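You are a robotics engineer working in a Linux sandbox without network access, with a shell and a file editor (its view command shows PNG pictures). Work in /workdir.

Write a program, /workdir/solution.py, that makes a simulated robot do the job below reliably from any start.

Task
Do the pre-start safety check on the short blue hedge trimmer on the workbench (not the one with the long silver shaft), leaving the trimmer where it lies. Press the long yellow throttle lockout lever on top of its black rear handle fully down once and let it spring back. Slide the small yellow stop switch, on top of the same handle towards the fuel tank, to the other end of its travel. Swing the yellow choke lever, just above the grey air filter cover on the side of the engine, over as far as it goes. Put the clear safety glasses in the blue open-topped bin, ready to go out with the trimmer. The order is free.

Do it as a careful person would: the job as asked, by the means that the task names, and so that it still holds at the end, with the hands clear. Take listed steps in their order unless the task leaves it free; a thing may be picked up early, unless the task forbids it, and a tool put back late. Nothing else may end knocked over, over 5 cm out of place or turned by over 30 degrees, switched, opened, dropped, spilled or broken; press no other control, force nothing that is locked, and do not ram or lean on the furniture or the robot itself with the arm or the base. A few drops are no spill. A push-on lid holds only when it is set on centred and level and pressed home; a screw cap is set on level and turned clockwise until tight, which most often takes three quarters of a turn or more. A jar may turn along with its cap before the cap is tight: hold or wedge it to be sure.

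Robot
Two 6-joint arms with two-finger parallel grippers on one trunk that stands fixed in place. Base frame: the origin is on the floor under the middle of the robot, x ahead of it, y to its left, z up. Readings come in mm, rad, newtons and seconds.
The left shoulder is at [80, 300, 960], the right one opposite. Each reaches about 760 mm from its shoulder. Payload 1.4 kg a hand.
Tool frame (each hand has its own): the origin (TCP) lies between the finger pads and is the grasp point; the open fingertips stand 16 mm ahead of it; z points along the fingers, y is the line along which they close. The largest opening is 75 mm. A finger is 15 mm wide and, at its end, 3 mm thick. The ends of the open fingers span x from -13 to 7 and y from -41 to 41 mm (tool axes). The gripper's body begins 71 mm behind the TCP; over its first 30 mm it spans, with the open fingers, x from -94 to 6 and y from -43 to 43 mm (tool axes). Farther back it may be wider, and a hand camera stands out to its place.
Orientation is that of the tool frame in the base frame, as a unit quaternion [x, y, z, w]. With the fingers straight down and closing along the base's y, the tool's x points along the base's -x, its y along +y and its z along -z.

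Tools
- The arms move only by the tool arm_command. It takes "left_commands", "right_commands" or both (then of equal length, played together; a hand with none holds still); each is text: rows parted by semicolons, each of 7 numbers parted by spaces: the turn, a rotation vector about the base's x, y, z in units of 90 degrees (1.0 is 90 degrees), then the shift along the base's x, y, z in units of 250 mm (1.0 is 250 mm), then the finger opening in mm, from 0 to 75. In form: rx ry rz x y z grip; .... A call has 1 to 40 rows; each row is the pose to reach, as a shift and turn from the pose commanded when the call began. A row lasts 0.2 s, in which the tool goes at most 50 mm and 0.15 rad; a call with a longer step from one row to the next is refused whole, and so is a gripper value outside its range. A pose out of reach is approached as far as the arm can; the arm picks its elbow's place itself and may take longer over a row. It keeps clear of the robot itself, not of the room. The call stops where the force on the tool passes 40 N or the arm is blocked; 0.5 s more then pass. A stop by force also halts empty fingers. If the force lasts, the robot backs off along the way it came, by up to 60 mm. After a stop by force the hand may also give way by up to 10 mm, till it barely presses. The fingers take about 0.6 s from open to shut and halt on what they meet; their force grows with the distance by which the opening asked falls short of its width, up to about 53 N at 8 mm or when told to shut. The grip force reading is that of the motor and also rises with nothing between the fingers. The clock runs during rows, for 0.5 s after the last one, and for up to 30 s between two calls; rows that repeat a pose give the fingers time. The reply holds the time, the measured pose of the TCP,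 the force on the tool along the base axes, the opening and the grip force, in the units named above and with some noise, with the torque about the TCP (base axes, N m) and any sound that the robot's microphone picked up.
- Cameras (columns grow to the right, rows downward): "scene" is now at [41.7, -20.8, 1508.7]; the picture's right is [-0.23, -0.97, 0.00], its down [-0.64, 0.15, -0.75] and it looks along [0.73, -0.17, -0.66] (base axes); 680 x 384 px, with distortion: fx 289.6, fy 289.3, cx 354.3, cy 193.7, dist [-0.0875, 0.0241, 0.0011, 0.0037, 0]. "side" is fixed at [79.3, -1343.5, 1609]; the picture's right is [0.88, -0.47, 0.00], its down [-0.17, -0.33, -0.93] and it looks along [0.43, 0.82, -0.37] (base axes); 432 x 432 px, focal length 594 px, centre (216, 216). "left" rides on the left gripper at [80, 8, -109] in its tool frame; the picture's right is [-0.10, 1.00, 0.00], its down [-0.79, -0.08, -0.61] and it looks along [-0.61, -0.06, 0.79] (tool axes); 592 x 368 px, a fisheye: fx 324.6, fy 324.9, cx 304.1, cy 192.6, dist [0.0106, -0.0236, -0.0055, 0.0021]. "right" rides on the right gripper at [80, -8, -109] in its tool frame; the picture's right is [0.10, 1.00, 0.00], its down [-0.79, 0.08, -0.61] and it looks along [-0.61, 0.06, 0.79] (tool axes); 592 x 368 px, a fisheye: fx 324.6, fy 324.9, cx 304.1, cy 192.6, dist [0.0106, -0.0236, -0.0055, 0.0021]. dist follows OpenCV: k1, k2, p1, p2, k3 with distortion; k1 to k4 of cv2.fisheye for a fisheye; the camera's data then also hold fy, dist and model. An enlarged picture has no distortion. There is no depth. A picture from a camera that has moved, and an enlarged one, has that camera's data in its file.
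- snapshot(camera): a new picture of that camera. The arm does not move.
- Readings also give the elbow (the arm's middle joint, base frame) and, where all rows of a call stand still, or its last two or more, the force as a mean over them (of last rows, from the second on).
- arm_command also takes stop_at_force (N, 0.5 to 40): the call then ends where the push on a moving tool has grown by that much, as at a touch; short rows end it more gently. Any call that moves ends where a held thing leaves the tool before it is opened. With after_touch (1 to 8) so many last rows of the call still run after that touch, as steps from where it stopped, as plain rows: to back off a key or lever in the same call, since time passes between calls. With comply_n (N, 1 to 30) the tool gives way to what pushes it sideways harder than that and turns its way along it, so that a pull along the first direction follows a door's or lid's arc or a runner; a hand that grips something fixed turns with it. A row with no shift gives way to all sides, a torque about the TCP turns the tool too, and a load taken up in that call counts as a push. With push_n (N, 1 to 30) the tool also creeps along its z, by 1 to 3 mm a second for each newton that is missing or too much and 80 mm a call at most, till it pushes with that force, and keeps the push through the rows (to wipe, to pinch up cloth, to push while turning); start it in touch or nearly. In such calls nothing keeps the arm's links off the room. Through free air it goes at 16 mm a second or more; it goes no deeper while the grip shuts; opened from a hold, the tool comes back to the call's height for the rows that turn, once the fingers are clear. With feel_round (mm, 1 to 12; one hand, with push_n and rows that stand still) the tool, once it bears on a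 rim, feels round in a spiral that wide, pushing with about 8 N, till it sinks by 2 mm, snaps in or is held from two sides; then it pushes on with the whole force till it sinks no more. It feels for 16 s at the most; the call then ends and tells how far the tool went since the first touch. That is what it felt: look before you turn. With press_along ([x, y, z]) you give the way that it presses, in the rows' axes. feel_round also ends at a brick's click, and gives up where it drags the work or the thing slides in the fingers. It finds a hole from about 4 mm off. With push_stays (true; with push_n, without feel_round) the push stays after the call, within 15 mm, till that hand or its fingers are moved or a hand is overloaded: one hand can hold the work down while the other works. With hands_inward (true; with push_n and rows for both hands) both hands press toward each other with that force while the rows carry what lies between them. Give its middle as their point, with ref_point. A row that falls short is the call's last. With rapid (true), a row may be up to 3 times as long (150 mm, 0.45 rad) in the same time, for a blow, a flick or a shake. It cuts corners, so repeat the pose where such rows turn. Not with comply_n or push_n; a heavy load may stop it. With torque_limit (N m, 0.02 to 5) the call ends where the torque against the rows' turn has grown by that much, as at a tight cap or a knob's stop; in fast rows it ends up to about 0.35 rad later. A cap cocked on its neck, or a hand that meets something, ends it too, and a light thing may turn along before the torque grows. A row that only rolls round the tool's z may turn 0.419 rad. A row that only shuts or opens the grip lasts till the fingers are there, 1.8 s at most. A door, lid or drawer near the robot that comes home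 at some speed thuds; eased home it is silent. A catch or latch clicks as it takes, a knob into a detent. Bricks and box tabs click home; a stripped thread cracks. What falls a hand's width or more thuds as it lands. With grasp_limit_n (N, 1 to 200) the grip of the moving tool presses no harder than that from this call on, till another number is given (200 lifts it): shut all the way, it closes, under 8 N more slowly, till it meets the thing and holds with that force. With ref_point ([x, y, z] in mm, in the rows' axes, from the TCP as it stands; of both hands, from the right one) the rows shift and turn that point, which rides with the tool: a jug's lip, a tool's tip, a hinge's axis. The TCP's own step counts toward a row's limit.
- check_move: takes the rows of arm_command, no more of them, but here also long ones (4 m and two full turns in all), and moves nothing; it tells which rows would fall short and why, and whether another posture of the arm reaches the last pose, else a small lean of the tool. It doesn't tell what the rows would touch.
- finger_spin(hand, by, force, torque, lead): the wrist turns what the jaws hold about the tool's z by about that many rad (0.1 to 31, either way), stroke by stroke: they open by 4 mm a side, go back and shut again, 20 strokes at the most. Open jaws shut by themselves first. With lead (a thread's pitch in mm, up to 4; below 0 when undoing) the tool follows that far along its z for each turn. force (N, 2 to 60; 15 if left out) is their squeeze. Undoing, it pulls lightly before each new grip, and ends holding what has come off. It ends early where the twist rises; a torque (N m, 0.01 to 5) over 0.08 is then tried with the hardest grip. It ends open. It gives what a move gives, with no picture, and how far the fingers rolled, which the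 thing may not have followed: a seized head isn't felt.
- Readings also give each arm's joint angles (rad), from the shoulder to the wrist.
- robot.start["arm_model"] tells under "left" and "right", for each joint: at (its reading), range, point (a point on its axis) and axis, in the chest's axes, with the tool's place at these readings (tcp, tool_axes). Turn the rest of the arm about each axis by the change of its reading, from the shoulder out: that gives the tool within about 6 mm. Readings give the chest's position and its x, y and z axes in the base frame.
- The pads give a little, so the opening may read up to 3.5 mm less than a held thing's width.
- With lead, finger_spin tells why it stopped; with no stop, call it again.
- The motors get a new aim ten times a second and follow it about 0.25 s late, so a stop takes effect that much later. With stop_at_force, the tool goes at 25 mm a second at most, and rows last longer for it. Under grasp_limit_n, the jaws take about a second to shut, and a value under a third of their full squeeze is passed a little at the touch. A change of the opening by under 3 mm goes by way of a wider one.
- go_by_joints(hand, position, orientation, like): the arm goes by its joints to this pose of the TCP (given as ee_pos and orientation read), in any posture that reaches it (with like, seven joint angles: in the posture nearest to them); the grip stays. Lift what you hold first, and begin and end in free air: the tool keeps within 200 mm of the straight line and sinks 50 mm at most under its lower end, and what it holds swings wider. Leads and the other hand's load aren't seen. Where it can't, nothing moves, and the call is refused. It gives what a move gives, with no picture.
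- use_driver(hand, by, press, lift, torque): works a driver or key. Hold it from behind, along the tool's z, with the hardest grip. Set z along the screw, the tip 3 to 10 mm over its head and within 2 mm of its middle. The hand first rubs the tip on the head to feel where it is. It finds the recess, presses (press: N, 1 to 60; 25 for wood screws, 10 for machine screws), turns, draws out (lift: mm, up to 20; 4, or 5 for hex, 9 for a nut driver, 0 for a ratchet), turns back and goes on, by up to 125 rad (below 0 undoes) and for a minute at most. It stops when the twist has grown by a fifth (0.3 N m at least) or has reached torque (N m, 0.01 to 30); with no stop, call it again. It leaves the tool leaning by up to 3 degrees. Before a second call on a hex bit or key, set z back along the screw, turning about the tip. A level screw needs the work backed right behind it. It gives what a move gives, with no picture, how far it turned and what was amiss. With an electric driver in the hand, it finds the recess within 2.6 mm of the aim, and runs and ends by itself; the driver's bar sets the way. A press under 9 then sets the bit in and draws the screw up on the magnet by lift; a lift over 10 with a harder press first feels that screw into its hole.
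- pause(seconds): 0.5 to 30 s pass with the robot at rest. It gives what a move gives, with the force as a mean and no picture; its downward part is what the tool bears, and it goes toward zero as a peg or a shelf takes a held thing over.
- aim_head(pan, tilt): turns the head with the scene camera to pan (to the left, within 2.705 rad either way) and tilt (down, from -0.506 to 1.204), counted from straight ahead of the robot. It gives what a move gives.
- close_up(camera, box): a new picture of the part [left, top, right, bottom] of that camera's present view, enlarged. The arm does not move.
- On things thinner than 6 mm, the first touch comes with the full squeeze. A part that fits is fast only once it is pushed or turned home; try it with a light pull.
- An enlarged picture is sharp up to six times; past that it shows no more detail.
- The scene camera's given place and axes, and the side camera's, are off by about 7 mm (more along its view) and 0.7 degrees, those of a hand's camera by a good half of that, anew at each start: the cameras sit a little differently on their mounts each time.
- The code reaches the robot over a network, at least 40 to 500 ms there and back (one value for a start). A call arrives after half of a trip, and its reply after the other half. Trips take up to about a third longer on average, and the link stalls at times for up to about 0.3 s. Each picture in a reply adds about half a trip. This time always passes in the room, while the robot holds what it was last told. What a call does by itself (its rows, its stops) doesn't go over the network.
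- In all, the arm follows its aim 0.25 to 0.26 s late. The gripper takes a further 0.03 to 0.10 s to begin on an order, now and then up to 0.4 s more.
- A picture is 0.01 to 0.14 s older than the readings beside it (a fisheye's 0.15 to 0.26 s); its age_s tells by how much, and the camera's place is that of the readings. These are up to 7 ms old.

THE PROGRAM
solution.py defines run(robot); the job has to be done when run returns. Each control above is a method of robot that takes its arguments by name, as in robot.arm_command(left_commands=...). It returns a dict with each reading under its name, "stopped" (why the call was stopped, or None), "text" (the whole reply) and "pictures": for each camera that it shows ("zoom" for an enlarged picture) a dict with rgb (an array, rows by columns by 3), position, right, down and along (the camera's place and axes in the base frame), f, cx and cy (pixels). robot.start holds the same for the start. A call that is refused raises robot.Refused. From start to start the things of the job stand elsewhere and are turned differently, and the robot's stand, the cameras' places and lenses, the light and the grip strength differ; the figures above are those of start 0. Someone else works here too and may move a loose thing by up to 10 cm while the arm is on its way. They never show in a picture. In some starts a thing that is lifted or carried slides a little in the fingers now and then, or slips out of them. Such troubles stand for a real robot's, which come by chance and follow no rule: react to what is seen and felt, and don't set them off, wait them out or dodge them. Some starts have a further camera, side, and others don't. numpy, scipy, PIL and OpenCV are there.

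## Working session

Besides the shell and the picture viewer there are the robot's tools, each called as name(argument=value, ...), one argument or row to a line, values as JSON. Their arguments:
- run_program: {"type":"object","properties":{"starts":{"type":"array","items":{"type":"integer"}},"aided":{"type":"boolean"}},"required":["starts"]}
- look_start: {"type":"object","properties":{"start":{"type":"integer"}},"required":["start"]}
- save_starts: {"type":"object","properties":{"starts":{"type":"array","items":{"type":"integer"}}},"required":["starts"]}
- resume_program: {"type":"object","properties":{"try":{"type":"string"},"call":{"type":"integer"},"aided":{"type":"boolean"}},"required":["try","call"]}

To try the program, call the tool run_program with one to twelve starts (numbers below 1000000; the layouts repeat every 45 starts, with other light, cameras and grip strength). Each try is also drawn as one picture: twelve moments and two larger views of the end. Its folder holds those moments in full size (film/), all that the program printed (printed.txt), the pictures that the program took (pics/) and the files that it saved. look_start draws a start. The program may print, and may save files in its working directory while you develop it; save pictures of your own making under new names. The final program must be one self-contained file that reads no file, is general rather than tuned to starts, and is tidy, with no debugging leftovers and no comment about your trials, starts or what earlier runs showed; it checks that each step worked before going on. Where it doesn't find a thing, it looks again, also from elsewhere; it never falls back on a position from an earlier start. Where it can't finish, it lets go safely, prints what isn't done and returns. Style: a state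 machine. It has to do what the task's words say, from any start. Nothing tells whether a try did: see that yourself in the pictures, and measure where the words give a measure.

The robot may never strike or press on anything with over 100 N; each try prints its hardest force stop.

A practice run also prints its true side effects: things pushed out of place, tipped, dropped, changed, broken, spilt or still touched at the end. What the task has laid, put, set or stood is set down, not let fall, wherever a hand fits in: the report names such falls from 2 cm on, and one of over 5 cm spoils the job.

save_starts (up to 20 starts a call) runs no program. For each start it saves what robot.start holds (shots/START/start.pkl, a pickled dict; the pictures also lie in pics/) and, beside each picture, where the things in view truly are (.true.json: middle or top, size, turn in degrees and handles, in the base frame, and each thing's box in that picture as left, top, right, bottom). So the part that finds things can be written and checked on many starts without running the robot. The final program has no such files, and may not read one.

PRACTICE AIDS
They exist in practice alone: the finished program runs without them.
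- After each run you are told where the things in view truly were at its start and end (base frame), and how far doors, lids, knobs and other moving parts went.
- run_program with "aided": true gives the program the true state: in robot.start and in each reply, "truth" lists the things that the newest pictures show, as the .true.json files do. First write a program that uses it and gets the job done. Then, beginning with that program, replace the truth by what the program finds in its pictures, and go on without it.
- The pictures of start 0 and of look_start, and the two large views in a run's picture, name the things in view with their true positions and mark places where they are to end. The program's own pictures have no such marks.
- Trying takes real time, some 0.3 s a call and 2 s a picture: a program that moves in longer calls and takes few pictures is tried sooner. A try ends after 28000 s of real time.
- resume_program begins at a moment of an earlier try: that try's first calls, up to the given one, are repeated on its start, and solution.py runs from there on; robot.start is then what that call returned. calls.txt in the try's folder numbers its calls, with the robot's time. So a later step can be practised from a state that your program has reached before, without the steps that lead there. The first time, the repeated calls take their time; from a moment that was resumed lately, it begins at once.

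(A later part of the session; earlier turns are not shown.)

run_program(
  starts=[450,451,452,453,454,455,456,457,458,459,460,461],
)

```text
start 450: the program ran to its end; ended at 172 s after 108 calls; force stops 0; side effects: none; picture: runs/063_start450/film.png
truly, at the start (base frame, mm): short hedge trimmer throttle lockout lever middle [690.0, 194.0, 1046.0], turned to -0.0 degrees (shut 0.0, open 9.0); short hedge trimmer stop switch middle [690.0, 135.0, 1065.0], slid to -0.0 (shut 0.0, open 11.0); short hedge trimmer choke lever middle [628.0, -77.0, 1065.0], turned to 0.0 degrees (shut 0.0, open 45.0); safety glasses middle [502.0, -185.0, 941.0], turned 76.0 degrees; parts bin middle [656.0, -563.0, 982.0], turned -96.0 degrees; safety glasses left temple middle [471.0, -181.0, 947.0], turned to -0.0 degrees (shut 0.0, open 88.0); safety glasses right temple middle [480.0, -175.0, 947.0], turned to 0.0 degrees (shut 0.0, open 88.0); short hedge trimmer throttle trigger middle [690.0, 156.0, 1012.0], turned to -0.0 degrees (shut 0.0, open 22.0); short hedge trimmer filter cover knob middle [586.0, -71.0, 1023.0], turned to 0.0 degrees (shut 0.0, open 90.0); short hedge trimmer air filter cover middle [601.0, -71.0, 1024.0], turned to 0.0 degrees (shut 0.0, open 100.0); short hedge trimmer primer bulb middle [632.0, -18.0, 995.0], slid to -0.0 (shut 0.0, open 6.0); short hedge trimmer spark plug boot middle [655.0, -146.0, 1036.0], turned to -0.0 degrees (shut 0.0, open 38.0); short hedge trimmer fuel cap middle [690.0, 54.0, 1062.0], turned -90.0 degrees; short hedge trimmer starter handle middle [645.0, 19.0, 1123.0], slid to -0.0 (shut 0.0, open 450.0)
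truly, at the end (base frame, mm): short hedge trimmer throttle lockout lever middle [690.0, 194.0, 1046.0], turned to -0.0 degrees (shut 0.0, open 9.0); short hedge trimmer stop switch middle [690.0, 124.0, 1067.0], slid to 11.0 (shut 0.0, open 11.0); short hedge trimmer choke lever middle [620.0, -70.0, 1065.0], turned to 45.0 degrees (shut 0.0, open 45.0); safety glasses middle [629.0, -576.0, 945.0], turned -17.0 degrees; parts bin middle [656.0, -563.0, 982.0], turned -96.0 degrees
truly, parts that move: short hedge trimmer throttle lockout lever turns from 0 (shut) to 9 (open) degrees: -0 at the start, -0 to 9 on the way, -0 at the end; short hedge trimmer stop switch slides from 0 (shut) to 11 (open) mm: -0 at the start, -0 to 11 on the way, 11 at the end; short hedge trimmer choke lever turns from 0 (shut) to 45 (open) degrees: 0 at the start, 0 to 45 on the way, 45 at the end; safety glasses left temple turns from 0 (shut) to 88 (open) degrees: -0 at the start, -0 to 2.2 on the way, 1.8 at the end; safety glasses right temple turns from 0 (shut) to 88 (open) degrees: 0 at the start, 0 to 1.5 on the way, -0 at the end; short hedge trimmer throttle trigger turns from 0 (shut) to 22 (open) degrees: -0 at the start, -0 to -0 on the way, -0 at the end; short hedge trimmer filter cover knob turns from 0 (shut) to 90 (open) degrees: 0 at the start, 0 to 0 on the way, 0 at the end; short hedge trimmer air filter cover turns from 0 (shut) to 100 (open) degrees: 0 at the start, 0 to 0 on the way, 0 at the end
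The whole job is done.

start 451: the program ran to its end; ended at 161 s after 115 calls; force stops 0; side effects: none; picture: runs/063_start451/film.png
truly, at the start (base frame, mm): short hedge trimmer throttle lockout lever middle [690.0, 280.0, 1046.0], turned to -0.0 degrees (shut 0.0, open 9.0); short hedge trimmer stop switch middle [690.0, 221.0, 1065.0], slid to -0.0 (shut 0.0, open 11.0); short hedge trimmer choke lever middle [628.0, 9.0, 1065.0], turned to 0.0 degrees (shut 0.0, open 45.0); safety glasses middle [547.0, -215.0, 941.0], turned -177.0 degrees; parts bin middle [610.0, -404.0, 982.0], turned 38.0 degrees; safety glasses right temple middle [544.0, -239.0, 947.0], turned to -0.0 degrees (shut 0.0, open 88.0); safety glasses left temple middle [553.0, -246.0, 947.0], turned to -0.0 degrees (shut 0.0, open 88.0); short hedge trimmer throttle trigger middle [690.0, 242.0, 1012.0], turned to -0.0 degrees (shut 0.0, open 22.0); short hedge trimmer primer bulb middle [632.0, 68.0, 995.0], slid to -0.0 (shut 0.0, open 6.0); short hedge trimmer filter cover knob middle [586.0, 15.0, 1023.0], turned to 0.0 degrees (shut 0.0, open 90.0); short hedge trimmer air filter cover middle [601.0, 15.0, 1024.0], turned to 0.0 degrees (shut 0.0, open 100.0); short hedge trimmer fuel cap middle [690.0, 140.0, 1062.0], turned -90.0 degrees; short hedge trimmer starter handle middle [645.0, 105.0, 1123.0], slid to -0.0 (shut 0.0, open 450.0); short hedge trimmer middle [692.0, 96.0, 1024.0], turned -90.0 degrees
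truly, at the end (base frame, mm): short hedge trimmer throttle lockout lever middle [690.0, 280.0, 1046.0], turned to -0.0 degrees (shut 0.0, open 9.0); short hedge trimmer stop switch middle [690.0, 210.0, 1067.0], slid to 11.0 (shut 0.0, open 11.0); short hedge trimmer choke lever middle [620.0, 16.0, 1065.0], turned to 45.0 degrees (shut 0.0, open 45.0); safety glasses middle [603.0, -398.0, 945.0], turned 176.0 degrees; parts bin middle [610.0, -404.0, 982.0], turned 38.0 degrees
truly, parts that move: short hedge trimmer throttle lockout lever turns from 0 (shut) to 9 (open) degrees: -0 at the start, -0 to 9 on the way, -0 at the end; short hedge trimmer stop switch slides from 0 (shut) to 11 (open) mm: -0 at the start, -0 to 11 on the way, 11 at the end; short hedge trimmer choke lever turns from 0 (shut) to 45 (open) degrees: 0 at the start, 0 to 45 on the way, 45 at the end; safety glasses right temple turns from 0 (shut) to 88 (open) degrees: -0 at the start, -0 to 0.1 on the way, -0 at the end; safety glasses left temple turns from 0 (shut) to 88 (open) degrees: -0 at the start, -0 to 0.1 on the way, -0 at the end; short hedge trimmer throttle trigger turns from 0 (shut) to 22 (open) degrees: -0 at the start, -0 to -0 on the way, -0 at the end; short hedge trimmer primer bulb slides from 0 (shut) to 6 (open) mm: -0 at the start, -0 to -0 on the way, -0 at the end; short hedge trimmer filter cover knob turns from 0 (shut) to 90 (open) degrees: 0 at the start, 0 to 0 on the way, 0 at the end
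The whole job is done.

start 452: the program ran to its end; ended at 162 s after 119 calls; force stops 0; side effects: none; picture: runs/063_start452/film.png
truly, at the start (base frame, mm): short hedge trimmer throttle lockout lever middle [690.0, 310.0, 1046.0], turned to -0.0 degrees (shut 0.0, open 9.0); short hedge trimmer stop switch middle [690.0, 251.0, 1065.0], slid to -0.0 (shut 0.0, open 11.0); short hedge trimmer choke lever middle [628.0, 39.0, 1065.0], turned to 0.0 degrees (shut 0.0, open 45.0); safety glasses middle [541.0, -123.0, 941.0], turned 93.0 degrees; parts bin middle [599.0, -405.0, 982.0], turned -40.0 degrees; safety glasses left temple middle [510.0, -130.0, 947.0], turned to -0.0 degrees (shut 0.0, open 88.0); safety glasses right temple middle [517.0, -120.0, 947.0], turned to -0.0 degrees (shut 0.0, open 88.0); short hedge trimmer throttle trigger middle [690.0, 272.0, 1012.0], turned to -0.0 degrees (shut 0.0, open 22.0); short hedge trimmer primer bulb middle [632.0, 98.0, 995.0], slid to -0.0 (shut 0.0, open 6.0); short hedge trimmer filter cover knob middle [586.0, 45.0, 1023.0], turned to 0.0 degrees (shut 0.0, open 90.0); short hedge trimmer air filter cover middle [601.0, 45.0, 1024.0], turned to 0.0 degrees (shut 0.0, open 100.0); short hedge trimmer fuel cap middle [690.0, 170.0, 1062.0], turned -90.0 degrees; short hedge trimmer starter handle middle [645.0, 135.0, 1123.0], slid to -0.0 (shut 0.0, open 450.0); short hedge trimmer spark plug boot middle [655.0, -30.0, 1036.0], turned to -0.0 degrees (shut 0.0, open 38.0); short hedge trimmer middle [692.0, 126.0, 1024.0], turned -90.0 degrees
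truly, at the end (base frame, mm): short hedge trimmer throttle lockout lever middle [690.0, 310.0, 1046.0], turned to -0.0 degrees (shut 0.0, open 9.0); short hedge trimmer stop switch middle [690.0, 240.0, 1067.0], slid to 11.0 (shut 0.0, open 11.0); short hedge trimmer choke lever middle [620.0, 46.0, 1065.0], turned to 45.0 degrees (shut 0.0, open 45.0); safety glasses middle [607.0, -415.0, 945.0], turned 58.0 degrees; parts bin middle [599.0, -405.0, 982.0], turned -39.0 degrees
truly, parts that move: short hedge trimmer throttle lockout lever turns from 0 (shut) to 9 (open) degrees: -0 at the start, -0 to 9 on the way, -0 at the end; short hedge trimmer stop switch slides from 0 (shut) to 11 (open) mm: -0 at the start, -0 to 11 on the way, 11 at the end; short hedge trimmer choke lever turns from 0 (shut) to 45 (open) degrees: 0 at the start, 0 to 45 on the way, 45 at the end; safety glasses left temple turns from 0 (shut) to 88 (open) degrees: -0 at the start, -0 to 3.3 on the way, 3.1 at the end; safety glasses right temple turns from 0 (shut) to 88 (open) degrees: -0 at the start, -0 to 0.4 on the way, 0.2 at the end; short hedge trimmer throttle trigger turns from 0 (shut) to 22 (open) degrees: -0 at the start, -0 to -0 on the way, -0 at the end; short hedge trimmer primer bulb slides from 0 (shut) to 6 (open) mm: -0 at the start, -0 to -0 on the way, -0 at the end; short hedge trimmer filter cover knob turns from 0 (shut) to 90 (open) degrees: 0 at the start, 0 to 0 on the way, 0 at the end
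The whole job is done.

start 453: the program ran to its end; ended at 173 s after 108 calls; force stops 0; side effects: none; picture: runs/063_start453/film.png
truly, at the start (base frame, mm): short hedge trimmer throttle lockout lever middle [590.0, 341.0, 1046.0], turned to -0.0 degrees (shut 0.0, open 9.0); short hedge trimmer stop switch middle [590.0, 282.0, 1065.0], slid to -0.0 (shut 0.0, open 11.0); short hedge trimmer choke lever middle [528.0, 70.0, 1065.0], turned to 0.0 degrees (shut 0.0, open 45.0); safety glasses middle [431.0, -153.0, 941.0], turned 175.0 degrees; parts bin middle [494.0, -311.0, 982.0], turned -108.0 degrees; short hedge trimmer throttle trigger middle [590.0, 303.0, 1012.0], turned to -0.0 degrees (shut 0.0, open 22.0); short hedge trimmer filter cover knob middle [486.0, 76.0, 1023.0], turned to 0.0 degrees (shut 0.0, open 90.0); short hedge trimmer starter handle middle [545.0, 166.0, 1123.0], slid to -0.0 (shut 0.0, open 450.0); short hedge trimmer air filter cover middle [501.0, 76.0, 1024.0], turned to 0.0 degrees (shut 0.0, open 100.0); short hedge trimmer fuel cap middle [590.0, 201.0, 1062.0], turned -90.0 degrees; safety glasses left temple middle [433.0, -184.0, 947.0], turned to -0.0 degrees (shut 0.0, open 88.0); safety glasses right temple middle [425.0, -177.0, 947.0], turned to -0.0 degrees (shut 0.0, open 88.0); short hedge trimmer middle [592.0, 157.0, 1024.0], turned -90.0 degrees; short hedge trimmer spark plug boot middle [555.0, 1.0, 1036.0], turned to -0.0 degrees (shut 0.0, open 38.0)
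truly, at the end (base frame, mm): short hedge trimmer throttle lockout lever middle [590.0, 341.0, 1046.0], turned to -0.0 degrees (shut 0.0, open 9.0); short hedge trimmer stop switch middle [590.0, 271.0, 1067.0], slid to 11.0 (shut 0.0, open 11.0); short hedge trimmer choke lever middle [520.0, 77.0, 1065.0], turned to 45.0 degrees (shut 0.0, open 45.0); safety glasses middle [494.0, -304.0, 945.0], turned 173.0 degrees; parts bin middle [494.0, -311.0, 982.0], turned -108.0 degrees; safety glasses right temple middle [486.0, -328.0, 951.0], turned to -0.0 degrees (shut 0.0, open 88.0); safety glasses left temple middle [494.0, -336.0, 951.0], turned to -0.0 degrees (shut 0.0, open 88.0)
truly, parts that move: short hedge trimmer throttle lockout lever turns from 0 (shut) to 9 (open) degrees: -0 at the start, -0 to 9 on the way, -0 at the end; short hedge trimmer stop switch slides from 0 (shut) to 11 (open) mm: -0 at the start, -0 to 11 on the way, 11 at the end; short hedge trimmer choke lever turns from 0 (shut) to 45 (open) degrees: 0 at the start, 0 to 45 on the way, 45 at the end; short hedge trimmer throttle trigger turns from 0 (shut) to 22 (open) degrees: -0 at the start, -0 to -0 on the way, -0 at the end; short hedge trimmer filter cover knob turns from 0 (shut) to 90 (open) degrees: 0 at the start, 0 to 0 on the way, 0 at the end; short hedge trimmer starter handle slides from 0 (shut) to 450 (open) mm: -0 at the start, -0 to -0 on the way, -0 at the end; short hedge trimmer air filter cover turns from 0 (shut) to 100 (open) degrees: 0 at the start, 0 to 0.5 on the way, 0.5 at the end; safety glasses left temple turns from 0 (shut) to 88 (open) degrees: -0 at the start, -0 to 0.2 on the way, -0 at the end
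The whole job is done.

start 454: the program ran to its end; ended at 166 s after 113 calls; force stops 0; side effects: none; picture: runs/063_start454/film.png
truly, at the start (base frame, mm): short hedge trimmer throttle lockout lever middle [690.0, 350.0, 1046.0], turned to -0.0 degrees (shut 0.0, open 9.0); short hedge trimmer stop switch middle [690.0, 291.0, 1065.0], slid to -0.0 (shut 0.0, open 11.0); short hedge trimmer choke lever middle [628.0, 79.0, 1065.0], turned to 0.0 degrees (shut 0.0, open 45.0); safety glasses middle [528.0, -68.0, 941.0], turned -103.0 degrees; parts bin middle [614.0, -343.0, 982.0], turned 124.0 degrees; short hedge trimmer primer bulb middle [632.0, 138.0, 995.0], slid to -0.0 (shut 0.0, open 6.0); short hedge trimmer throttle trigger middle [690.0, 312.0, 1012.0], turned to -0.0 degrees (shut 0.0, open 22.0); short hedge trimmer filter cover knob middle [586.0, 85.0, 1023.0], turned to 0.0 degrees (shut 0.0, open 90.0); short hedge trimmer air filter cover middle [601.0, 85.0, 1024.0], turned to 0.0 degrees (shut 0.0, open 100.0); safety glasses right temple middle [550.0, -78.0, 947.0], turned to -0.0 degrees (shut 0.0, open 88.0); safety glasses left temple middle [559.0, -71.0, 947.0], turned to -0.0 degrees (shut 0.0, open 88.0); short hedge trimmer fuel cap middle [690.0, 210.0, 1062.0], turned -90.0 degrees; short hedge trimmer starter handle middle [645.0, 175.0, 1123.0], slid to -0.0 (shut 0.0, open 450.0); short hedge trimmer middle [692.0, 166.0, 1024.0], turned -90.0 degrees; short hedge trimmer spark plug boot middle [655.0, 10.0, 1036.0], turned to -0.0 degrees (shut 0.0, open 38.0)
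truly, at the end (base frame, mm): short hedge trimmer throttle lockout lever middle [690.0, 350.0, 1046.0], turned to -0.0 degrees (shut 0.0, open 9.0); short hedge trimmer stop switch middle [690.0, 280.0, 1067.0], slid to 11.0 (shut 0.0, open 11.0); short hedge trimmer choke lever middle [620.0, 86.0, 1065.0], turned to 45.0 degrees (shut 0.0, open 45.0); safety glasses middle [634.0, -334.0, 945.0], turned -121.0 degrees; parts bin middle [614.0, -343.0, 982.0], turned 124.0 degrees
truly, parts that move: short hedge trimmer throttle lockout lever turns from 0 (shut) to 9 (open) degrees: -0 at the start, -0 to 9 on the way, -0 at the end; short hedge trimmer stop switch slides from 0 (shut) to 11 (open) mm: -0 at the start, -0 to 11 on the way, 11 at the end; short hedge trimmer choke lever turns from 0 (shut) to 45 (open) degrees: 0 at the start, 0 to 45 on the way, 45 at the end; short hedge trimmer primer bulb slides from 0 (shut) to 6 (open) mm: -0 at the start, -0 to -0 on the way, -0 at the end; short hedge trimmer throttle trigger turns from 0 (shut) to 22 (open) degrees: -0 at the start, -0 to -0 on the way, -0 at the end; short hedge trimmer filter cover knob turns from 0 (shut) to 90 (open) degrees: 0 at the start, 0 to 0 on the way, 0 at the end; short hedge trimmer air filter cover turns from 0 (shut) to 100 (open) degrees: 0 at the start, 0 to 0 on the way, 0 at the end; safety glasses right temple turns from 0 (shut) to 88 (open) degrees: -0 at the start, -0 to 0.2 on the way, 0 at the end
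The whole job is done.

start 455: the program ran to its end; ended at 203 s after 111 calls; force stops 0; side effects: none; picture: runs/063_start455/film.png
truly, at the start (base frame, mm): short hedge trimmer throttle lockout lever middle [590.0, 172.0, 1046.0], turned to -0.0 degrees (shut 0.0, open 9.0); short hedge trimmer stop switch middle [590.0, 113.0, 1065.0], slid to -0.0 (shut 0.0, open 11.0); short hedge trimmer choke lever middle [528.0, -99.0, 1065.0], turned to 0.0 degrees (shut 0.0, open 45.0); safety glasses middle [410.0, -226.0, 941.0], turned -67.0 degrees; parts bin middle [545.0, -572.0, 982.0], turned -12.0 degrees; safety glasses right temple middle [433.0, -221.0, 947.0], turned to -0.0 degrees (shut 0.0, open 88.0); safety glasses left temple middle [436.0, -210.0, 947.0], turned to -0.0 degrees (shut 0.0, open 88.0); short hedge trimmer throttle trigger middle [590.0, 134.0, 1012.0], turned to -0.0 degrees (shut 0.0, open 22.0); short hedge trimmer spark plug boot middle [555.0, -168.0, 1036.0], turned to -0.0 degrees (shut 0.0, open 38.0); short hedge trimmer filter cover knob middle [486.0, -93.0, 1023.0], turned to 0.0 degrees (shut 0.0, open 90.0); short hedge trimmer air filter cover middle [501.0, -93.0, 1024.0], turned to 0.0 degrees (shut 0.0, open 100.0); short hedge trimmer primer bulb middle [532.0, -40.0, 995.0], slid to -0.0 (shut 0.0, open 6.0); short hedge trimmer fuel cap middle [590.0, 32.0, 1062.0], turned -90.0 degrees; short hedge trimmer middle [592.0, -12.0, 1024.0], turned -90.0 degrees
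truly, at the end (base frame, mm): short hedge trimmer throttle lockout lever middle [590.0, 172.0, 1046.0], turned to -0.0 degrees (shut 0.0, open 9.0); short hedge trimmer stop switch middle [590.0, 102.0, 1067.0], slid to 11.0 (shut 0.0, open 11.0); short hedge trimmer choke lever middle [520.0, -92.0, 1065.0], turned to 45.0 degrees (shut 0.0, open 45.0); safety glasses middle [551.0, -564.0, 945.0], turned -69.0 degrees; parts bin middle [545.0, -572.0, 982.0], turned -12.0 degrees
truly, parts that move: short hedge trimmer throttle lockout lever turns from 0 (shut) to 9 (open) degrees: -0 at the start, -0 to 9 on the way, -0 at the end; short hedge trimmer stop switch slides from 0 (shut) to 11 (open) mm: -0 at the start, -0 to 11 on the way, 11 at the end; short hedge trimmer choke lever turns from 0 (shut) to 45 (open) degrees: 0 at the start, 0 to 45 on the way, 45 at the end; safety glasses right temple turns from 0 (shut) to 88 (open) degrees: -0 at the start, -0 to -0 on the way, -0 at the end; safety glasses left temple turns from 0 (shut) to 88 (open) degrees: -0 at the start, -0 to 0.1 on the way, 0.1 at the end; short hedge trimmer throttle trigger turns from 0 (shut) to 22 (open) degrees: -0 at the start, -0 to -0 on the way, -0 at the end; short hedge trimmer spark plug boot turns from 0 (shut) to 38 (open) degrees: -0 at the start, -0 to -0 on the way, -0 at the end; short hedge trimmer filter cover knob turns from 0 (shut) to 90 (open) degrees: 0 at the start, 0 to 0 on the way, 0 at the end
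The whole job is done.

start 456: the program ran to its end; ended at 176 s after 118 calls; force stops 0; side effects: none; picture: runs/063_start456/film.png
truly, at the start (base frame, mm): short hedge trimmer throttle lockout lever middle [690.0, 327.0, 1046.0], turned to -0.0 degrees (shut 0.0, open 9.0); short hedge trimmer stop switch middle [690.0, 268.0, 1065.0], slid to -0.0 (shut 0.0, open 11.0); short hedge trimmer choke lever middle [628.0, 56.0, 1065.0], turned to 0.0 degrees (shut 0.0, open 45.0); safety glasses middle [515.0, -66.0, 941.0], turned -65.0 degrees; parts bin middle [646.0, -426.0, 982.0], turned 63.0 degrees; safety glasses right temple middle [539.0, -60.0, 947.0], turned to -0.0 degrees (shut 0.0, open 88.0); safety glasses left temple middle [541.0, -49.0, 947.0], turned to -0.0 degrees (shut 0.0, open 88.0); short hedge trimmer throttle trigger middle [690.0, 289.0, 1012.0], turned to -0.0 degrees (shut 0.0, open 22.0); short hedge trimmer primer bulb middle [632.0, 115.0, 995.0], slid to -0.0 (shut 0.0, open 6.0); short hedge trimmer filter cover knob middle [586.0, 62.0, 1023.0], turned to 0.0 degrees (shut 0.0, open 90.0); short hedge trimmer air filter cover middle [601.0, 62.0, 1024.0], turned to 0.0 degrees (shut 0.0, open 100.0); short hedge trimmer fuel cap middle [690.0, 187.0, 1062.0], turned -90.0 degrees; short hedge trimmer starter handle middle [645.0, 152.0, 1123.0], slid to -0.0 (shut 0.0, open 450.0); short hedge trimmer middle [692.0, 143.0, 1024.0], turned -90.0 degrees; short hedge trimmer spark plug boot middle [655.0, -13.0, 1036.0], turned to -0.0 degrees (shut 0.0, open 38.0)
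truly, at the end (base frame, mm): short hedge trimmer throttle lockout lever middle [690.0, 327.0, 1046.0], turned to -0.0 degrees (shut 0.0, open 9.0); short hedge trimmer stop switch middle [690.0, 257.0, 1067.0], slid to 11.0 (shut 0.0, open 11.0); short hedge trimmer choke lever middle [620.0, 63.0, 1065.0], turned to 45.0 degrees (shut 0.0, open 45.0); safety glasses middle [654.0, -423.0, 945.0], turned -36.0 degrees; parts bin middle [646.0, -426.0, 982.0], turned 63.0 degrees
truly, parts that move: short hedge trimmer throttle lockout lever turns from 0 (shut) to 9 (open) degrees: -0 at the start, -0 to 9 on the way, -0 at the end; short hedge trimmer stop switch slides from 0 (shut) to 11 (open) mm: -0 at the start, -0 to 11 on the way, 11 at the end; short hedge trimmer choke lever turns from 0 (shut) to 45 (open) degrees: 0 at the start, 0 to 45 on the way, 45 at the end; safety glasses right temple turns from 0 (shut) to 88 (open) degrees: -0 at the start, -0 to -0 on the way, 0 at the end; safety glasses left temple turns from 0 (shut) to 88 (open) degrees: -0 at the start, -0 to -0 on the way, -0 at the end; short hedge trimmer throttle trigger turns from 0 (shut) to 22 (open) degrees: -0 at the start, -0 to -0 on the way, -0 at the end; short hedge trimmer primer bulb slides from 0 (shut) to 6 (open) mm: -0 at the start, -0 to -0 on the way, -0 at the end; short hedge trimmer filter cover knob turns from 0 (shut) to 90 (open) degrees: 0 at the start, 0 to 0 on the way, 0 at the end
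The whole job is done.

start 457: the program ran to its end; ended at 177 s after 126 calls; force stops 0; side effects: none; picture: runs/063_start457/film.png
truly, at the start (base frame, mm): short hedge trimmer throttle lockout lever middle [740.0, 209.0, 1046.0], turned to -0.0 degrees (shut 0.0, open 9.0); short hedge trimmer stop switch middle [740.0, 150.0, 1065.0], slid to -0.0 (shut 0.0, open 11.0); short hedge trimmer choke lever middle [678.0, -62.0, 1065.0], turned to 0.0 degrees (shut 0.0, open 45.0); safety glasses middle [588.0, -116.0, 941.0], turned 86.0 degrees; parts bin middle [626.0, -400.0, 982.0], turned -49.0 degrees; safety glasses left temple middle [557.0, -118.0, 947.0], turned to -0.0 degrees (shut 0.0, open 88.0); safety glasses right temple middle [564.0, -110.0, 947.0], turned to -0.0 degrees (shut 0.0, open 88.0); short hedge trimmer filter cover knob middle [636.0, -56.0, 1023.0], turned to 0.0 degrees (shut 0.0, open 90.0); short hedge trimmer air filter cover middle [651.0, -56.0, 1024.0], turned to 0.0 degrees (shut 0.0, open 100.0); short hedge trimmer throttle trigger middle [740.0, 171.0, 1012.0], turned to -0.0 degrees (shut 0.0, open 22.0); short hedge trimmer spark plug boot middle [705.0, -131.0, 1036.0], turned to -0.0 degrees (shut 0.0, open 38.0); short hedge trimmer primer bulb middle [682.0, -3.0, 995.0], slid to -0.0 (shut 0.0, open 6.0)
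truly, at the end (base frame, mm): short hedge trimmer throttle lockout lever middle [740.0, 209.0, 1046.0], turned to -0.0 degrees (shut 0.0, open 9.0); short hedge trimmer stop switch middle [740.0, 139.0, 1067.0], slid to 11.0 (shut 0.0, open 11.0); short hedge trimmer choke lever middle [670.0, -55.0, 1065.0], turned to 45.0 degrees (shut 0.0, open 45.0); safety glasses middle [661.0, -380.0, 945.0], turned 55.0 degrees; parts bin middle [626.0, -400.0, 982.0], turned -49.0 degrees
truly, parts that move: short hedge trimmer throttle lockout lever turns from 0 (shut) to 9 (open) degrees: -0 at the start, -0 to 9 on the way, -0 at the end; short hedge trimmer stop switch slides from 0 (shut) to 11 (open) mm: -0 at the start, -0 to 11 on the way, 11 at the end; short hedge trimmer choke lever turns from 0 (shut) to 45 (open) degrees: 0 at the start, 0 to 45 on the way, 45 at the end; safety glasses left temple turns from 0 (shut) to 88 (open) degrees: -0 at the start, -0 to 3.8 on the way, 2 at the end; safety glasses right temple turns from 0 (shut) to 88 (open) degrees: -0 at the start, -0 to 1.2 on the way, 0.7 at the end; short hedge trimmer filter cover knob turns from 0 (shut) to 90 (open) degrees: 0 at the start, 0 to 0 on the way, 0 at the end; short hedge trimmer air filter cover turns from 0 (shut) to 100 (open) degrees: 0 at the start, 0 to 0 on the way, 0 at the end; short hedge trimmer throttle trigger turns from 0 (shut) to 22 (open) degrees: -0 at the start, -0 to -0 on the way, -0 at the end
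The whole job is done.

start 458: the program ran to its end; ended at 162 s after 119 calls; force stops 0; side effects: none; picture: runs/063_start458/film.png
truly, at the start (base frame, mm): short hedge trimmer throttle lockout lever middle [590.0, 305.0, 1046.0], turned to -0.0 degrees (shut 0.0, open 9.0); short hedge trimmer stop switch middle [590.0, 246.0, 1065.0], slid to -0.0 (shut 0.0, open 11.0); short hedge trimmer choke lever middle [528.0, 34.0, 1065.0], turned to 0.0 degrees (shut 0.0, open 45.0); safety glasses middle [412.0, -128.0, 941.0], turned 61.0 degrees; parts bin middle [621.0, -302.0, 982.0], turned 151.0 degrees; safety glasses left temple middle [383.0, -117.0, 947.0], turned to -0.0 degrees (shut 0.0, open 88.0); safety glasses right temple middle [393.0, -112.0, 947.0], turned to 0.0 degrees (shut 0.0, open 88.0); short hedge trimmer throttle trigger middle [590.0, 267.0, 1012.0], turned to -0.0 degrees (shut 0.0, open 22.0); short hedge trimmer primer bulb middle [532.0, 93.0, 995.0], slid to -0.0 (shut 0.0, open 6.0); short hedge trimmer filter cover knob middle [486.0, 40.0, 1023.0], turned to 0.0 degrees (shut 0.0, open 90.0); short hedge trimmer air filter cover middle [501.0, 40.0, 1024.0], turned to 0.0 degrees (shut 0.0, open 100.0); short hedge trimmer fuel cap middle [590.0, 165.0, 1062.0], turned -90.0 degrees; short hedge trimmer starter handle middle [545.0, 130.0, 1123.0], slid to -0.0 (shut 0.0, open 450.0); short hedge trimmer spark plug boot middle [555.0, -35.0, 1036.0], turned to -0.0 degrees (shut 0.0, open 38.0); short hedge trimmer middle [592.0, 121.0, 1024.0], turned -90.0 degrees
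truly, at the end (base frame, mm): short hedge trimmer throttle lockout lever middle [590.0, 305.0, 1046.0], turned to -0.0 degrees (shut 0.0, open 9.0); short hedge trimmer stop switch middle [590.0, 235.0, 1067.0], slid to 11.0 (shut 0.0, open 11.0); short hedge trimmer choke lever middle [520.0, 41.0, 1065.0], turned to 45.0 degrees (shut 0.0, open 45.0); safety glasses middle [638.0, -277.0, 945.0], turned 27.0 degrees; parts bin middle [621.0, -302.0, 982.0], turned 151.0 degrees
truly, parts that move: short hedge trimmer throttle lockout lever turns from 0 (shut) to 9 (open) degrees: -0 at the start, -0 to 9 on the way, -0 at the end; short hedge trimmer stop switch slides from 0 (shut) to 11 (open) mm: -0 at the start, -0 to 11 on the way, 11 at the end; short hedge trimmer choke lever turns from 0 (shut) to 45 (open) degrees: 0 at the start, 0 to 45 on the way, 45 at the end; safety glasses left temple turns from 0 (shut) to 88 (open) degrees: -0 at the start, -0 to 0.3 on the way, 0 at the end; safety glasses right temple turns from 0 (shut) to 88 (open) degrees: 0 at the start, 0 to 0.1 on the way, 0.1 at the end; short hedge trimmer throttle trigger turns from 0 (shut) to 22 (open) degrees: -0 at the start, -0 to -0 on the way, -0 at the end; short hedge trimmer primer bulb slides from 0 (shut) to 6 (open) mm: -0 at the start, -0 to -0 on the way, -0 at the end; short hedge trimmer filter cover knob turns from 0 (shut) to 90 (open) degrees: 0 at the start, 0 to 0 on the way, 0 at the end
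The whole job is done.

start 459: the program ran to its end; ended at 207 s after 115 calls; force stops 0; side effects: none; picture: runs/063_start459/film.png
truly, at the start (base frame, mm): short hedge trimmer throttle lockout lever middle [690.0, 265.0, 1046.0], turned to -0.0 degrees (shut 0.0, open 9.0); short hedge trimmer choke lever middle [628.0, -6.0, 1065.0], turned to 0.0 degrees (shut 0.0, open 45.0); safety glasses middle [498.0, -90.0, 941.0], turned 74.0 degrees; parts bin middle [673.0, -403.0, 982.0], turned -71.0 degrees; safety glasses left temple middle [467.0, -86.0, 947.0], turned to -0.0 degrees (shut 0.0, open 88.0); safety glasses right temple middle [476.0, -79.0, 947.0], turned to 0.0 degrees (shut 0.0, open 88.0); short hedge trimmer throttle trigger middle [690.0, 227.0, 1012.0], turned to -0.0 degrees (shut 0.0, open 22.0); short hedge trimmer primer bulb middle [632.0, 53.0, 995.0], slid to -0.0 (shut 0.0, open 6.0); short hedge trimmer spark plug boot middle [655.0, -75.0, 1036.0], turned to -0.0 degrees (shut 0.0, open 38.0); short hedge trimmer filter cover knob middle [586.0, 0.0, 1023.0], turned to 0.0 degrees (shut 0.0, open 90.0); short hedge trimmer air filter cover middle [601.0, 0.0, 1024.0], turned to 0.0 degrees (shut 0.0, open 100.0); short hedge trimmer fuel cap middle [690.0, 125.0, 1062.0], turned -90.0 degrees; short hedge trimmer starter handle middle [645.0, 90.0, 1123.0], slid to -0.0 (shut 0.0, open 450.0); short hedge trimmer middle [692.0, 81.0, 1024.0], turned -90.0 degrees
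truly, at the end (base frame, mm): short hedge trimmer throttle lockout lever middle [690.0, 265.0, 1046.0], turned to -0.0 degrees (shut 0.0, open 9.0); short hedge trimmer stop switch middle [690.0, 195.0, 1067.0], slid to 11.0 (shut 0.0, open 11.0); short hedge trimmer choke lever middle [620.0, 1.0, 1065.0], turned to 45.0 degrees (shut 0.0, open 45.0); safety glasses middle [671.0, -409.0, 945.0], turned 19.0 degrees; parts bin middle [673.0, -403.0, 982.0], turned -71.0 degrees
truly, parts that move: short hedge trimmer throttle lockout lever turns from 0 (shut) to 9 (open) degrees: -0 at the start, -0 to 9 on the way, -0 at the end; short hedge trimmer choke lever turns from 0 (shut) to 45 (open) degrees: 0 at the start, 0 to 45 on the way, 45 at the end; safety glasses left temple turns from 0 (shut) to 88 (open) degrees: -0 at the start, -0 to 7.9 on the way, 7.6 at the end; safety glasses right temple turns from 0 (shut) to 88 (open) degrees: 0 at the start, 0 to 6.7 on the way, 4.6 at the end; short hedge trimmer throttle trigger turns from 0 (shut) to 22 (open) degrees: -0 at the start, -0 to -0 on the way, -0 at the end; short hedge trimmer primer bulb slides from 0 (shut) to 6 (open) mm: -0 at the start, -0 to -0 on the way, -0 at the end; short hedge trimmer spark plug boot turns from 0 (shut) to 38 (open) degrees: -0 at the start, -0 to -0 on the way, -0 at the end; short hedge trimmer filter cover knob turns from 0 (shut) to 90 (open) degrees: 0 at the start, 0 to 0 on the way, 0 at the end
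The whole job is done.

start 460: the program ran to its end; ended at 164 s after 127 calls; force stops 0; side effects: none; picture: runs/063_start460/film.png
truly, at the start (base frame, mm): short hedge trimmer throttle lockout lever middle [690.0, 285.0, 1046.0], turned to -0.0 degrees (shut 0.0, open 9.0); short hedge trimmer stop switch middle [690.0, 226.0, 1065.0], slid to -0.0 (shut 0.0, open 11.0); short hedge trimmer choke lever middle [628.0, 14.0, 1065.0], turned to 0.0 degrees (shut 0.0, open 45.0); safety glasses middle [567.0, -247.0, 941.0], turned -171.0 degrees; parts bin middle [699.0, -420.0, 982.0], turned -110.0 degrees; safety glasses right temple middle [567.0, -271.0, 947.0], turned to -0.0 degrees (shut 0.0, open 88.0); safety glasses left temple middle [576.0, -277.0, 947.0], turned to -0.0 degrees (shut 0.0, open 88.0); short hedge trimmer throttle trigger middle [690.0, 247.0, 1012.0], turned to -0.0 degrees (shut 0.0, open 22.0); short hedge trimmer primer bulb middle [632.0, 73.0, 995.0], slid to -0.0 (shut 0.0, open 6.0); short hedge trimmer filter cover knob middle [586.0, 20.0, 1023.0], turned to 0.0 degrees (shut 0.0, open 90.0); short hedge trimmer air filter cover middle [601.0, 20.0, 1024.0], turned to 0.0 degrees (shut 0.0, open 100.0); short hedge trimmer fuel cap middle [690.0, 145.0, 1062.0], turned -90.0 degrees; short hedge trimmer spark plug boot middle [655.0, -55.0, 1036.0], turned to -0.0 degrees (shut 0.0, open 38.0); short hedge trimmer starter handle middle [645.0, 110.0, 1123.0], slid to -0.0 (shut 0.0, open 450.0); short hedge trimmer middle [692.0, 101.0, 1024.0], turned -90.0 degrees
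truly, at the end (base frame, mm): short hedge trimmer throttle lockout lever middle [690.0, 285.0, 1046.0], turned to -0.0 degrees (shut 0.0, open 9.0); short hedge trimmer stop switch middle [690.0, 215.0, 1067.0], slid to 11.0 (shut 0.0, open 11.0); short hedge trimmer choke lever middle [620.0, 21.0, 1065.0], turned to 45.0 degrees (shut 0.0, open 45.0); safety glasses middle [689.0, -416.0, 945.0], turned 161.0 degrees; parts bin middle [699.0, -420.0, 982.0], turned -110.0 degrees
truly, parts that move: short hedge trimmer throttle lockout lever turns from 0 (shut) to 9 (open) degrees: -0 at the start, -0 to 9 on the way, -0 at the end; short hedge trimmer stop switch slides from 0 (shut) to 11 (open) mm: -0 at the start, -0 to 11 on the way, 11 at the end; short hedge trimmer choke lever turns from 0 (shut) to 45 (open) degrees: 0 at the start, 0 to 45 on the way, 45 at the end; safety glasses right temple turns from 0 (shut) to 88 (open) degrees: -0 at the start, -0 to 0.2 on the way, 0.2 at the end; safety glasses left temple turns from 0 (shut) to 88 (open) degrees: -0 at the start, -0 to -0 on the way, 0 at the end; short hedge trimmer throttle trigger turns from 0 (shut) to 22 (open) degrees: -0 at the start, -0 to -0 on the way, -0 at the end; short hedge trimmer primer bulb slides from 0 (shut) to 6 (open) mm: -0 at the start, -0 to -0 on the way, -0 at the end; short hedge trimmer filter cover knob turns from 0 (shut) to 90 (open) degrees: 0 at the start, 0 to 0 on the way, 0 at the end
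The whole job is done.

start 461: the program ran to its end; ended at 180 s after 106 calls; force stops 0; side effects: none; picture: runs/063_start461/film.png
truly, at the start (base frame, mm): short hedge trimmer throttle lockout lever middle [590.0, 262.0, 1046.0], turned to -0.0 degrees (shut 0.0, open 9.0); short hedge trimmer stop switch middle [590.0, 203.0, 1065.0], slid to -0.0 (shut 0.0, open 11.0); short hedge trimmer choke lever middle [528.0, -9.0, 1065.0], turned to 0.0 degrees (shut 0.0, open 45.0); safety glasses middle [460.0, -188.0, 941.0], turned -90.0 degrees; parts bin middle [519.0, -402.0, 982.0], turned -92.0 degrees; safety glasses right temple middle [483.0, -192.0, 947.0], turned to -0.0 degrees (shut 0.0, open 88.0); safety glasses left temple middle [490.0, -184.0, 947.0], turned to -0.0 degrees (shut 0.0, open 88.0); short hedge trimmer throttle trigger middle [590.0, 224.0, 1012.0], turned to -0.0 degrees (shut 0.0, open 22.0); short hedge trimmer filter cover knob middle [486.0, -3.0, 1023.0], turned to 0.0 degrees (shut 0.0, open 90.0); short hedge trimmer spark plug boot middle [555.0, -78.0, 1036.0], turned to -0.0 degrees (shut 0.0, open 38.0); short hedge trimmer air filter cover middle [501.0, -3.0, 1024.0], turned to 0.0 degrees (shut 0.0, open 100.0); short hedge trimmer primer bulb middle [532.0, 50.0, 995.0], slid to -0.0 (shut 0.0, open 6.0); short hedge trimmer fuel cap middle [590.0, 122.0, 1062.0], turned -90.0 degrees; short hedge trimmer starter handle middle [545.0, 87.0, 1123.0], slid to -0.0 (shut 0.0, open 450.0); short hedge trimmer middle [592.0, 78.0, 1024.0], turned -90.0 degrees
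truly, at the end (base frame, mm): short hedge trimmer throttle lockout lever middle [590.0, 262.0, 1046.0], turned to -0.0 degrees (shut 0.0, open 9.0); short hedge trimmer stop switch middle [590.0, 192.0, 1067.0], slid to 11.0 (shut 0.0, open 11.0); short hedge trimmer choke lever middle [520.0, -2.0, 1065.0], turned to 45.0 degrees (shut 0.0, open 45.0); safety glasses middle [489.0, -386.0, 945.0], turned -12.0 degrees; parts bin middle [519.0, -402.0, 982.0], turned -92.0 degrees; safety glasses left temple middle [491.0, -355.0, 951.0], turned to 0.0 degrees (shut 0.0, open 88.0); safety glasses right temple middle [498.0, -364.0, 951.0], turned to -0.0 degrees (shut 0.0, open 88.0)
truly, parts that move: short hedge trimmer throttle lockout lever turns from 0 (shut) to 9 (open) degrees: -0 at the start, -0 to 9 on the way, -0 at the end; short hedge trimmer stop switch slides from 0 (shut) to 11 (open) mm: -0 at the start, -0 to 11 on the way, 11 at the end; short hedge trimmer choke lever turns from 0 (shut) to 45 (open) degrees: 0 at the start, 0 to 45 on the way, 45 at the end; safety glasses right temple turns from 0 (shut) to 88 (open) degrees: -0 at the start, -0 to -0 on the way, -0 at the end; safety glasses left temple turns from 0 (shut) to 88 (open) degrees: -0 at the start, -0 to -0 on the way, 0 at the end; short hedge trimmer throttle trigger turns from 0 (shut) to 22 (open) degrees: -0 at the start, -0 to -0 on the way, -0 at the end; short hedge trimmer filter cover knob turns from 0 (shut) to 90 (open) degrees: 0 at the start, 0 to 0 on the way, 0 at the end; short hedge trimmer spark plug boot turns from 0 (shut) to 38 (open) degrees: -0 at the start, -0 to -0 on the way, -0 at the end
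The whole job is done.
```

```bash
cd /workdir; cmp solution.py runs/063_start461/solution.py && echo "same file as run 063"; python3 dev/lint.py; cat runs/063_*/printed.txt | sort | uniq -c
```

```text
same file as run 063
unused def run
long lines []
1879 lines []
     12 The whole job is done.
```

View /workdir/runs/063_start457/film.png

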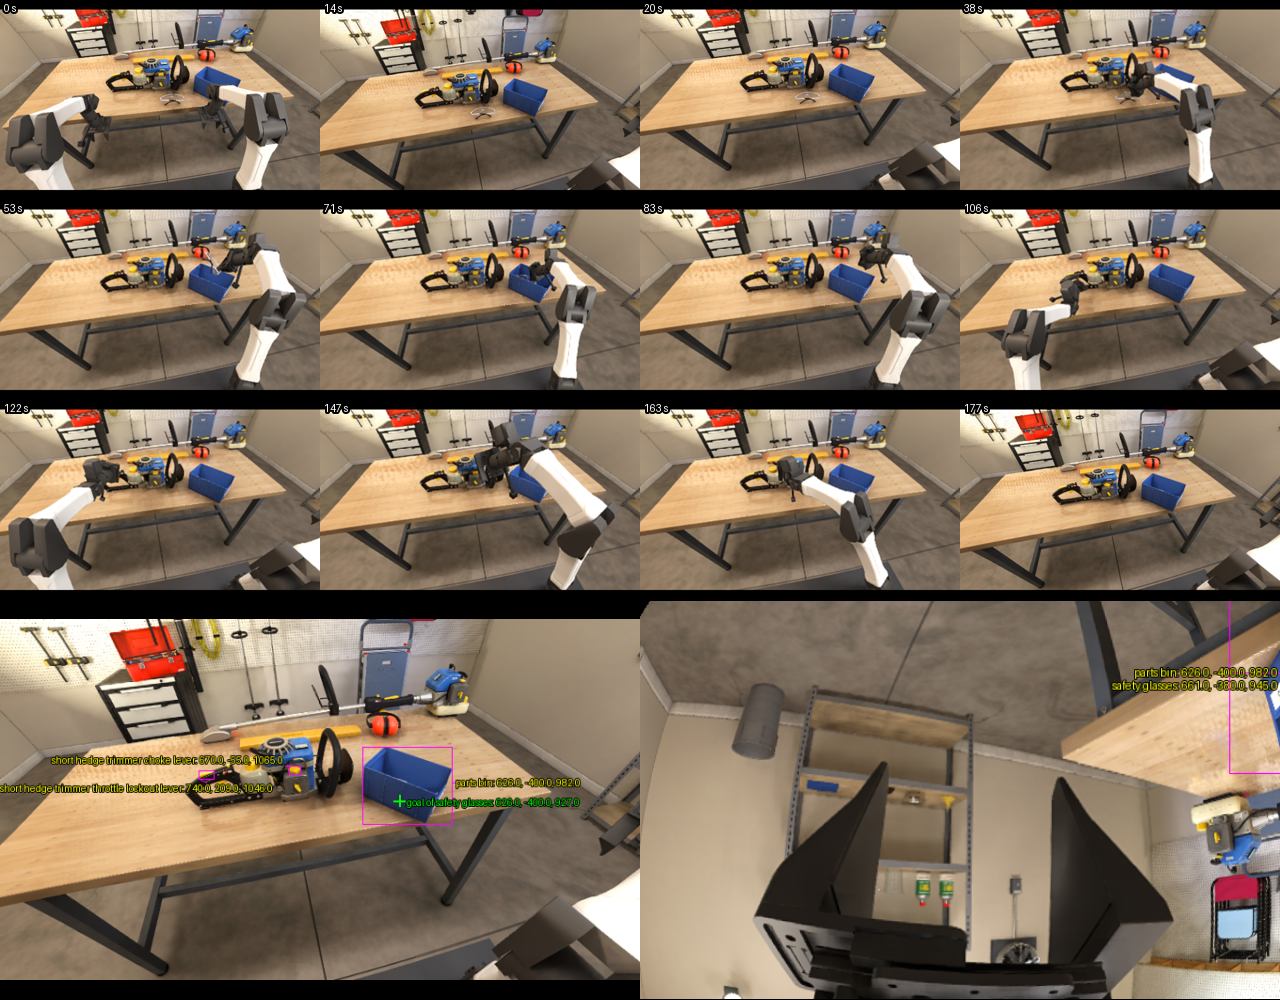

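```bash
cd /workdir; md5sum solution.py; wc -l solution.py; python3 dev/lint.py; ls runs | tail -20; ls runs/063_start457; md5sum runs/063_start457/*.py 2>/dev/null
```

```text
180aa5359532442d729f4e8cb899c83c  solution.py
1878 solution.py
unused def run
long lines []
1879 lines []
062_start350
062_start352
062_start353
062_start354
062_start355
062_start356
062_start357
062_start358
063_start450
063_start451
063_start452
063_start453
063_start454
063_start455
063_start456
063_start457
063_start458
063_start459
063_start460
063_start461
calls.txt
film
film.png
pics
printed.txt
solution.py
180aa5359532442d729f4e8cb899c83c  runs/063_start457/solution.py
```

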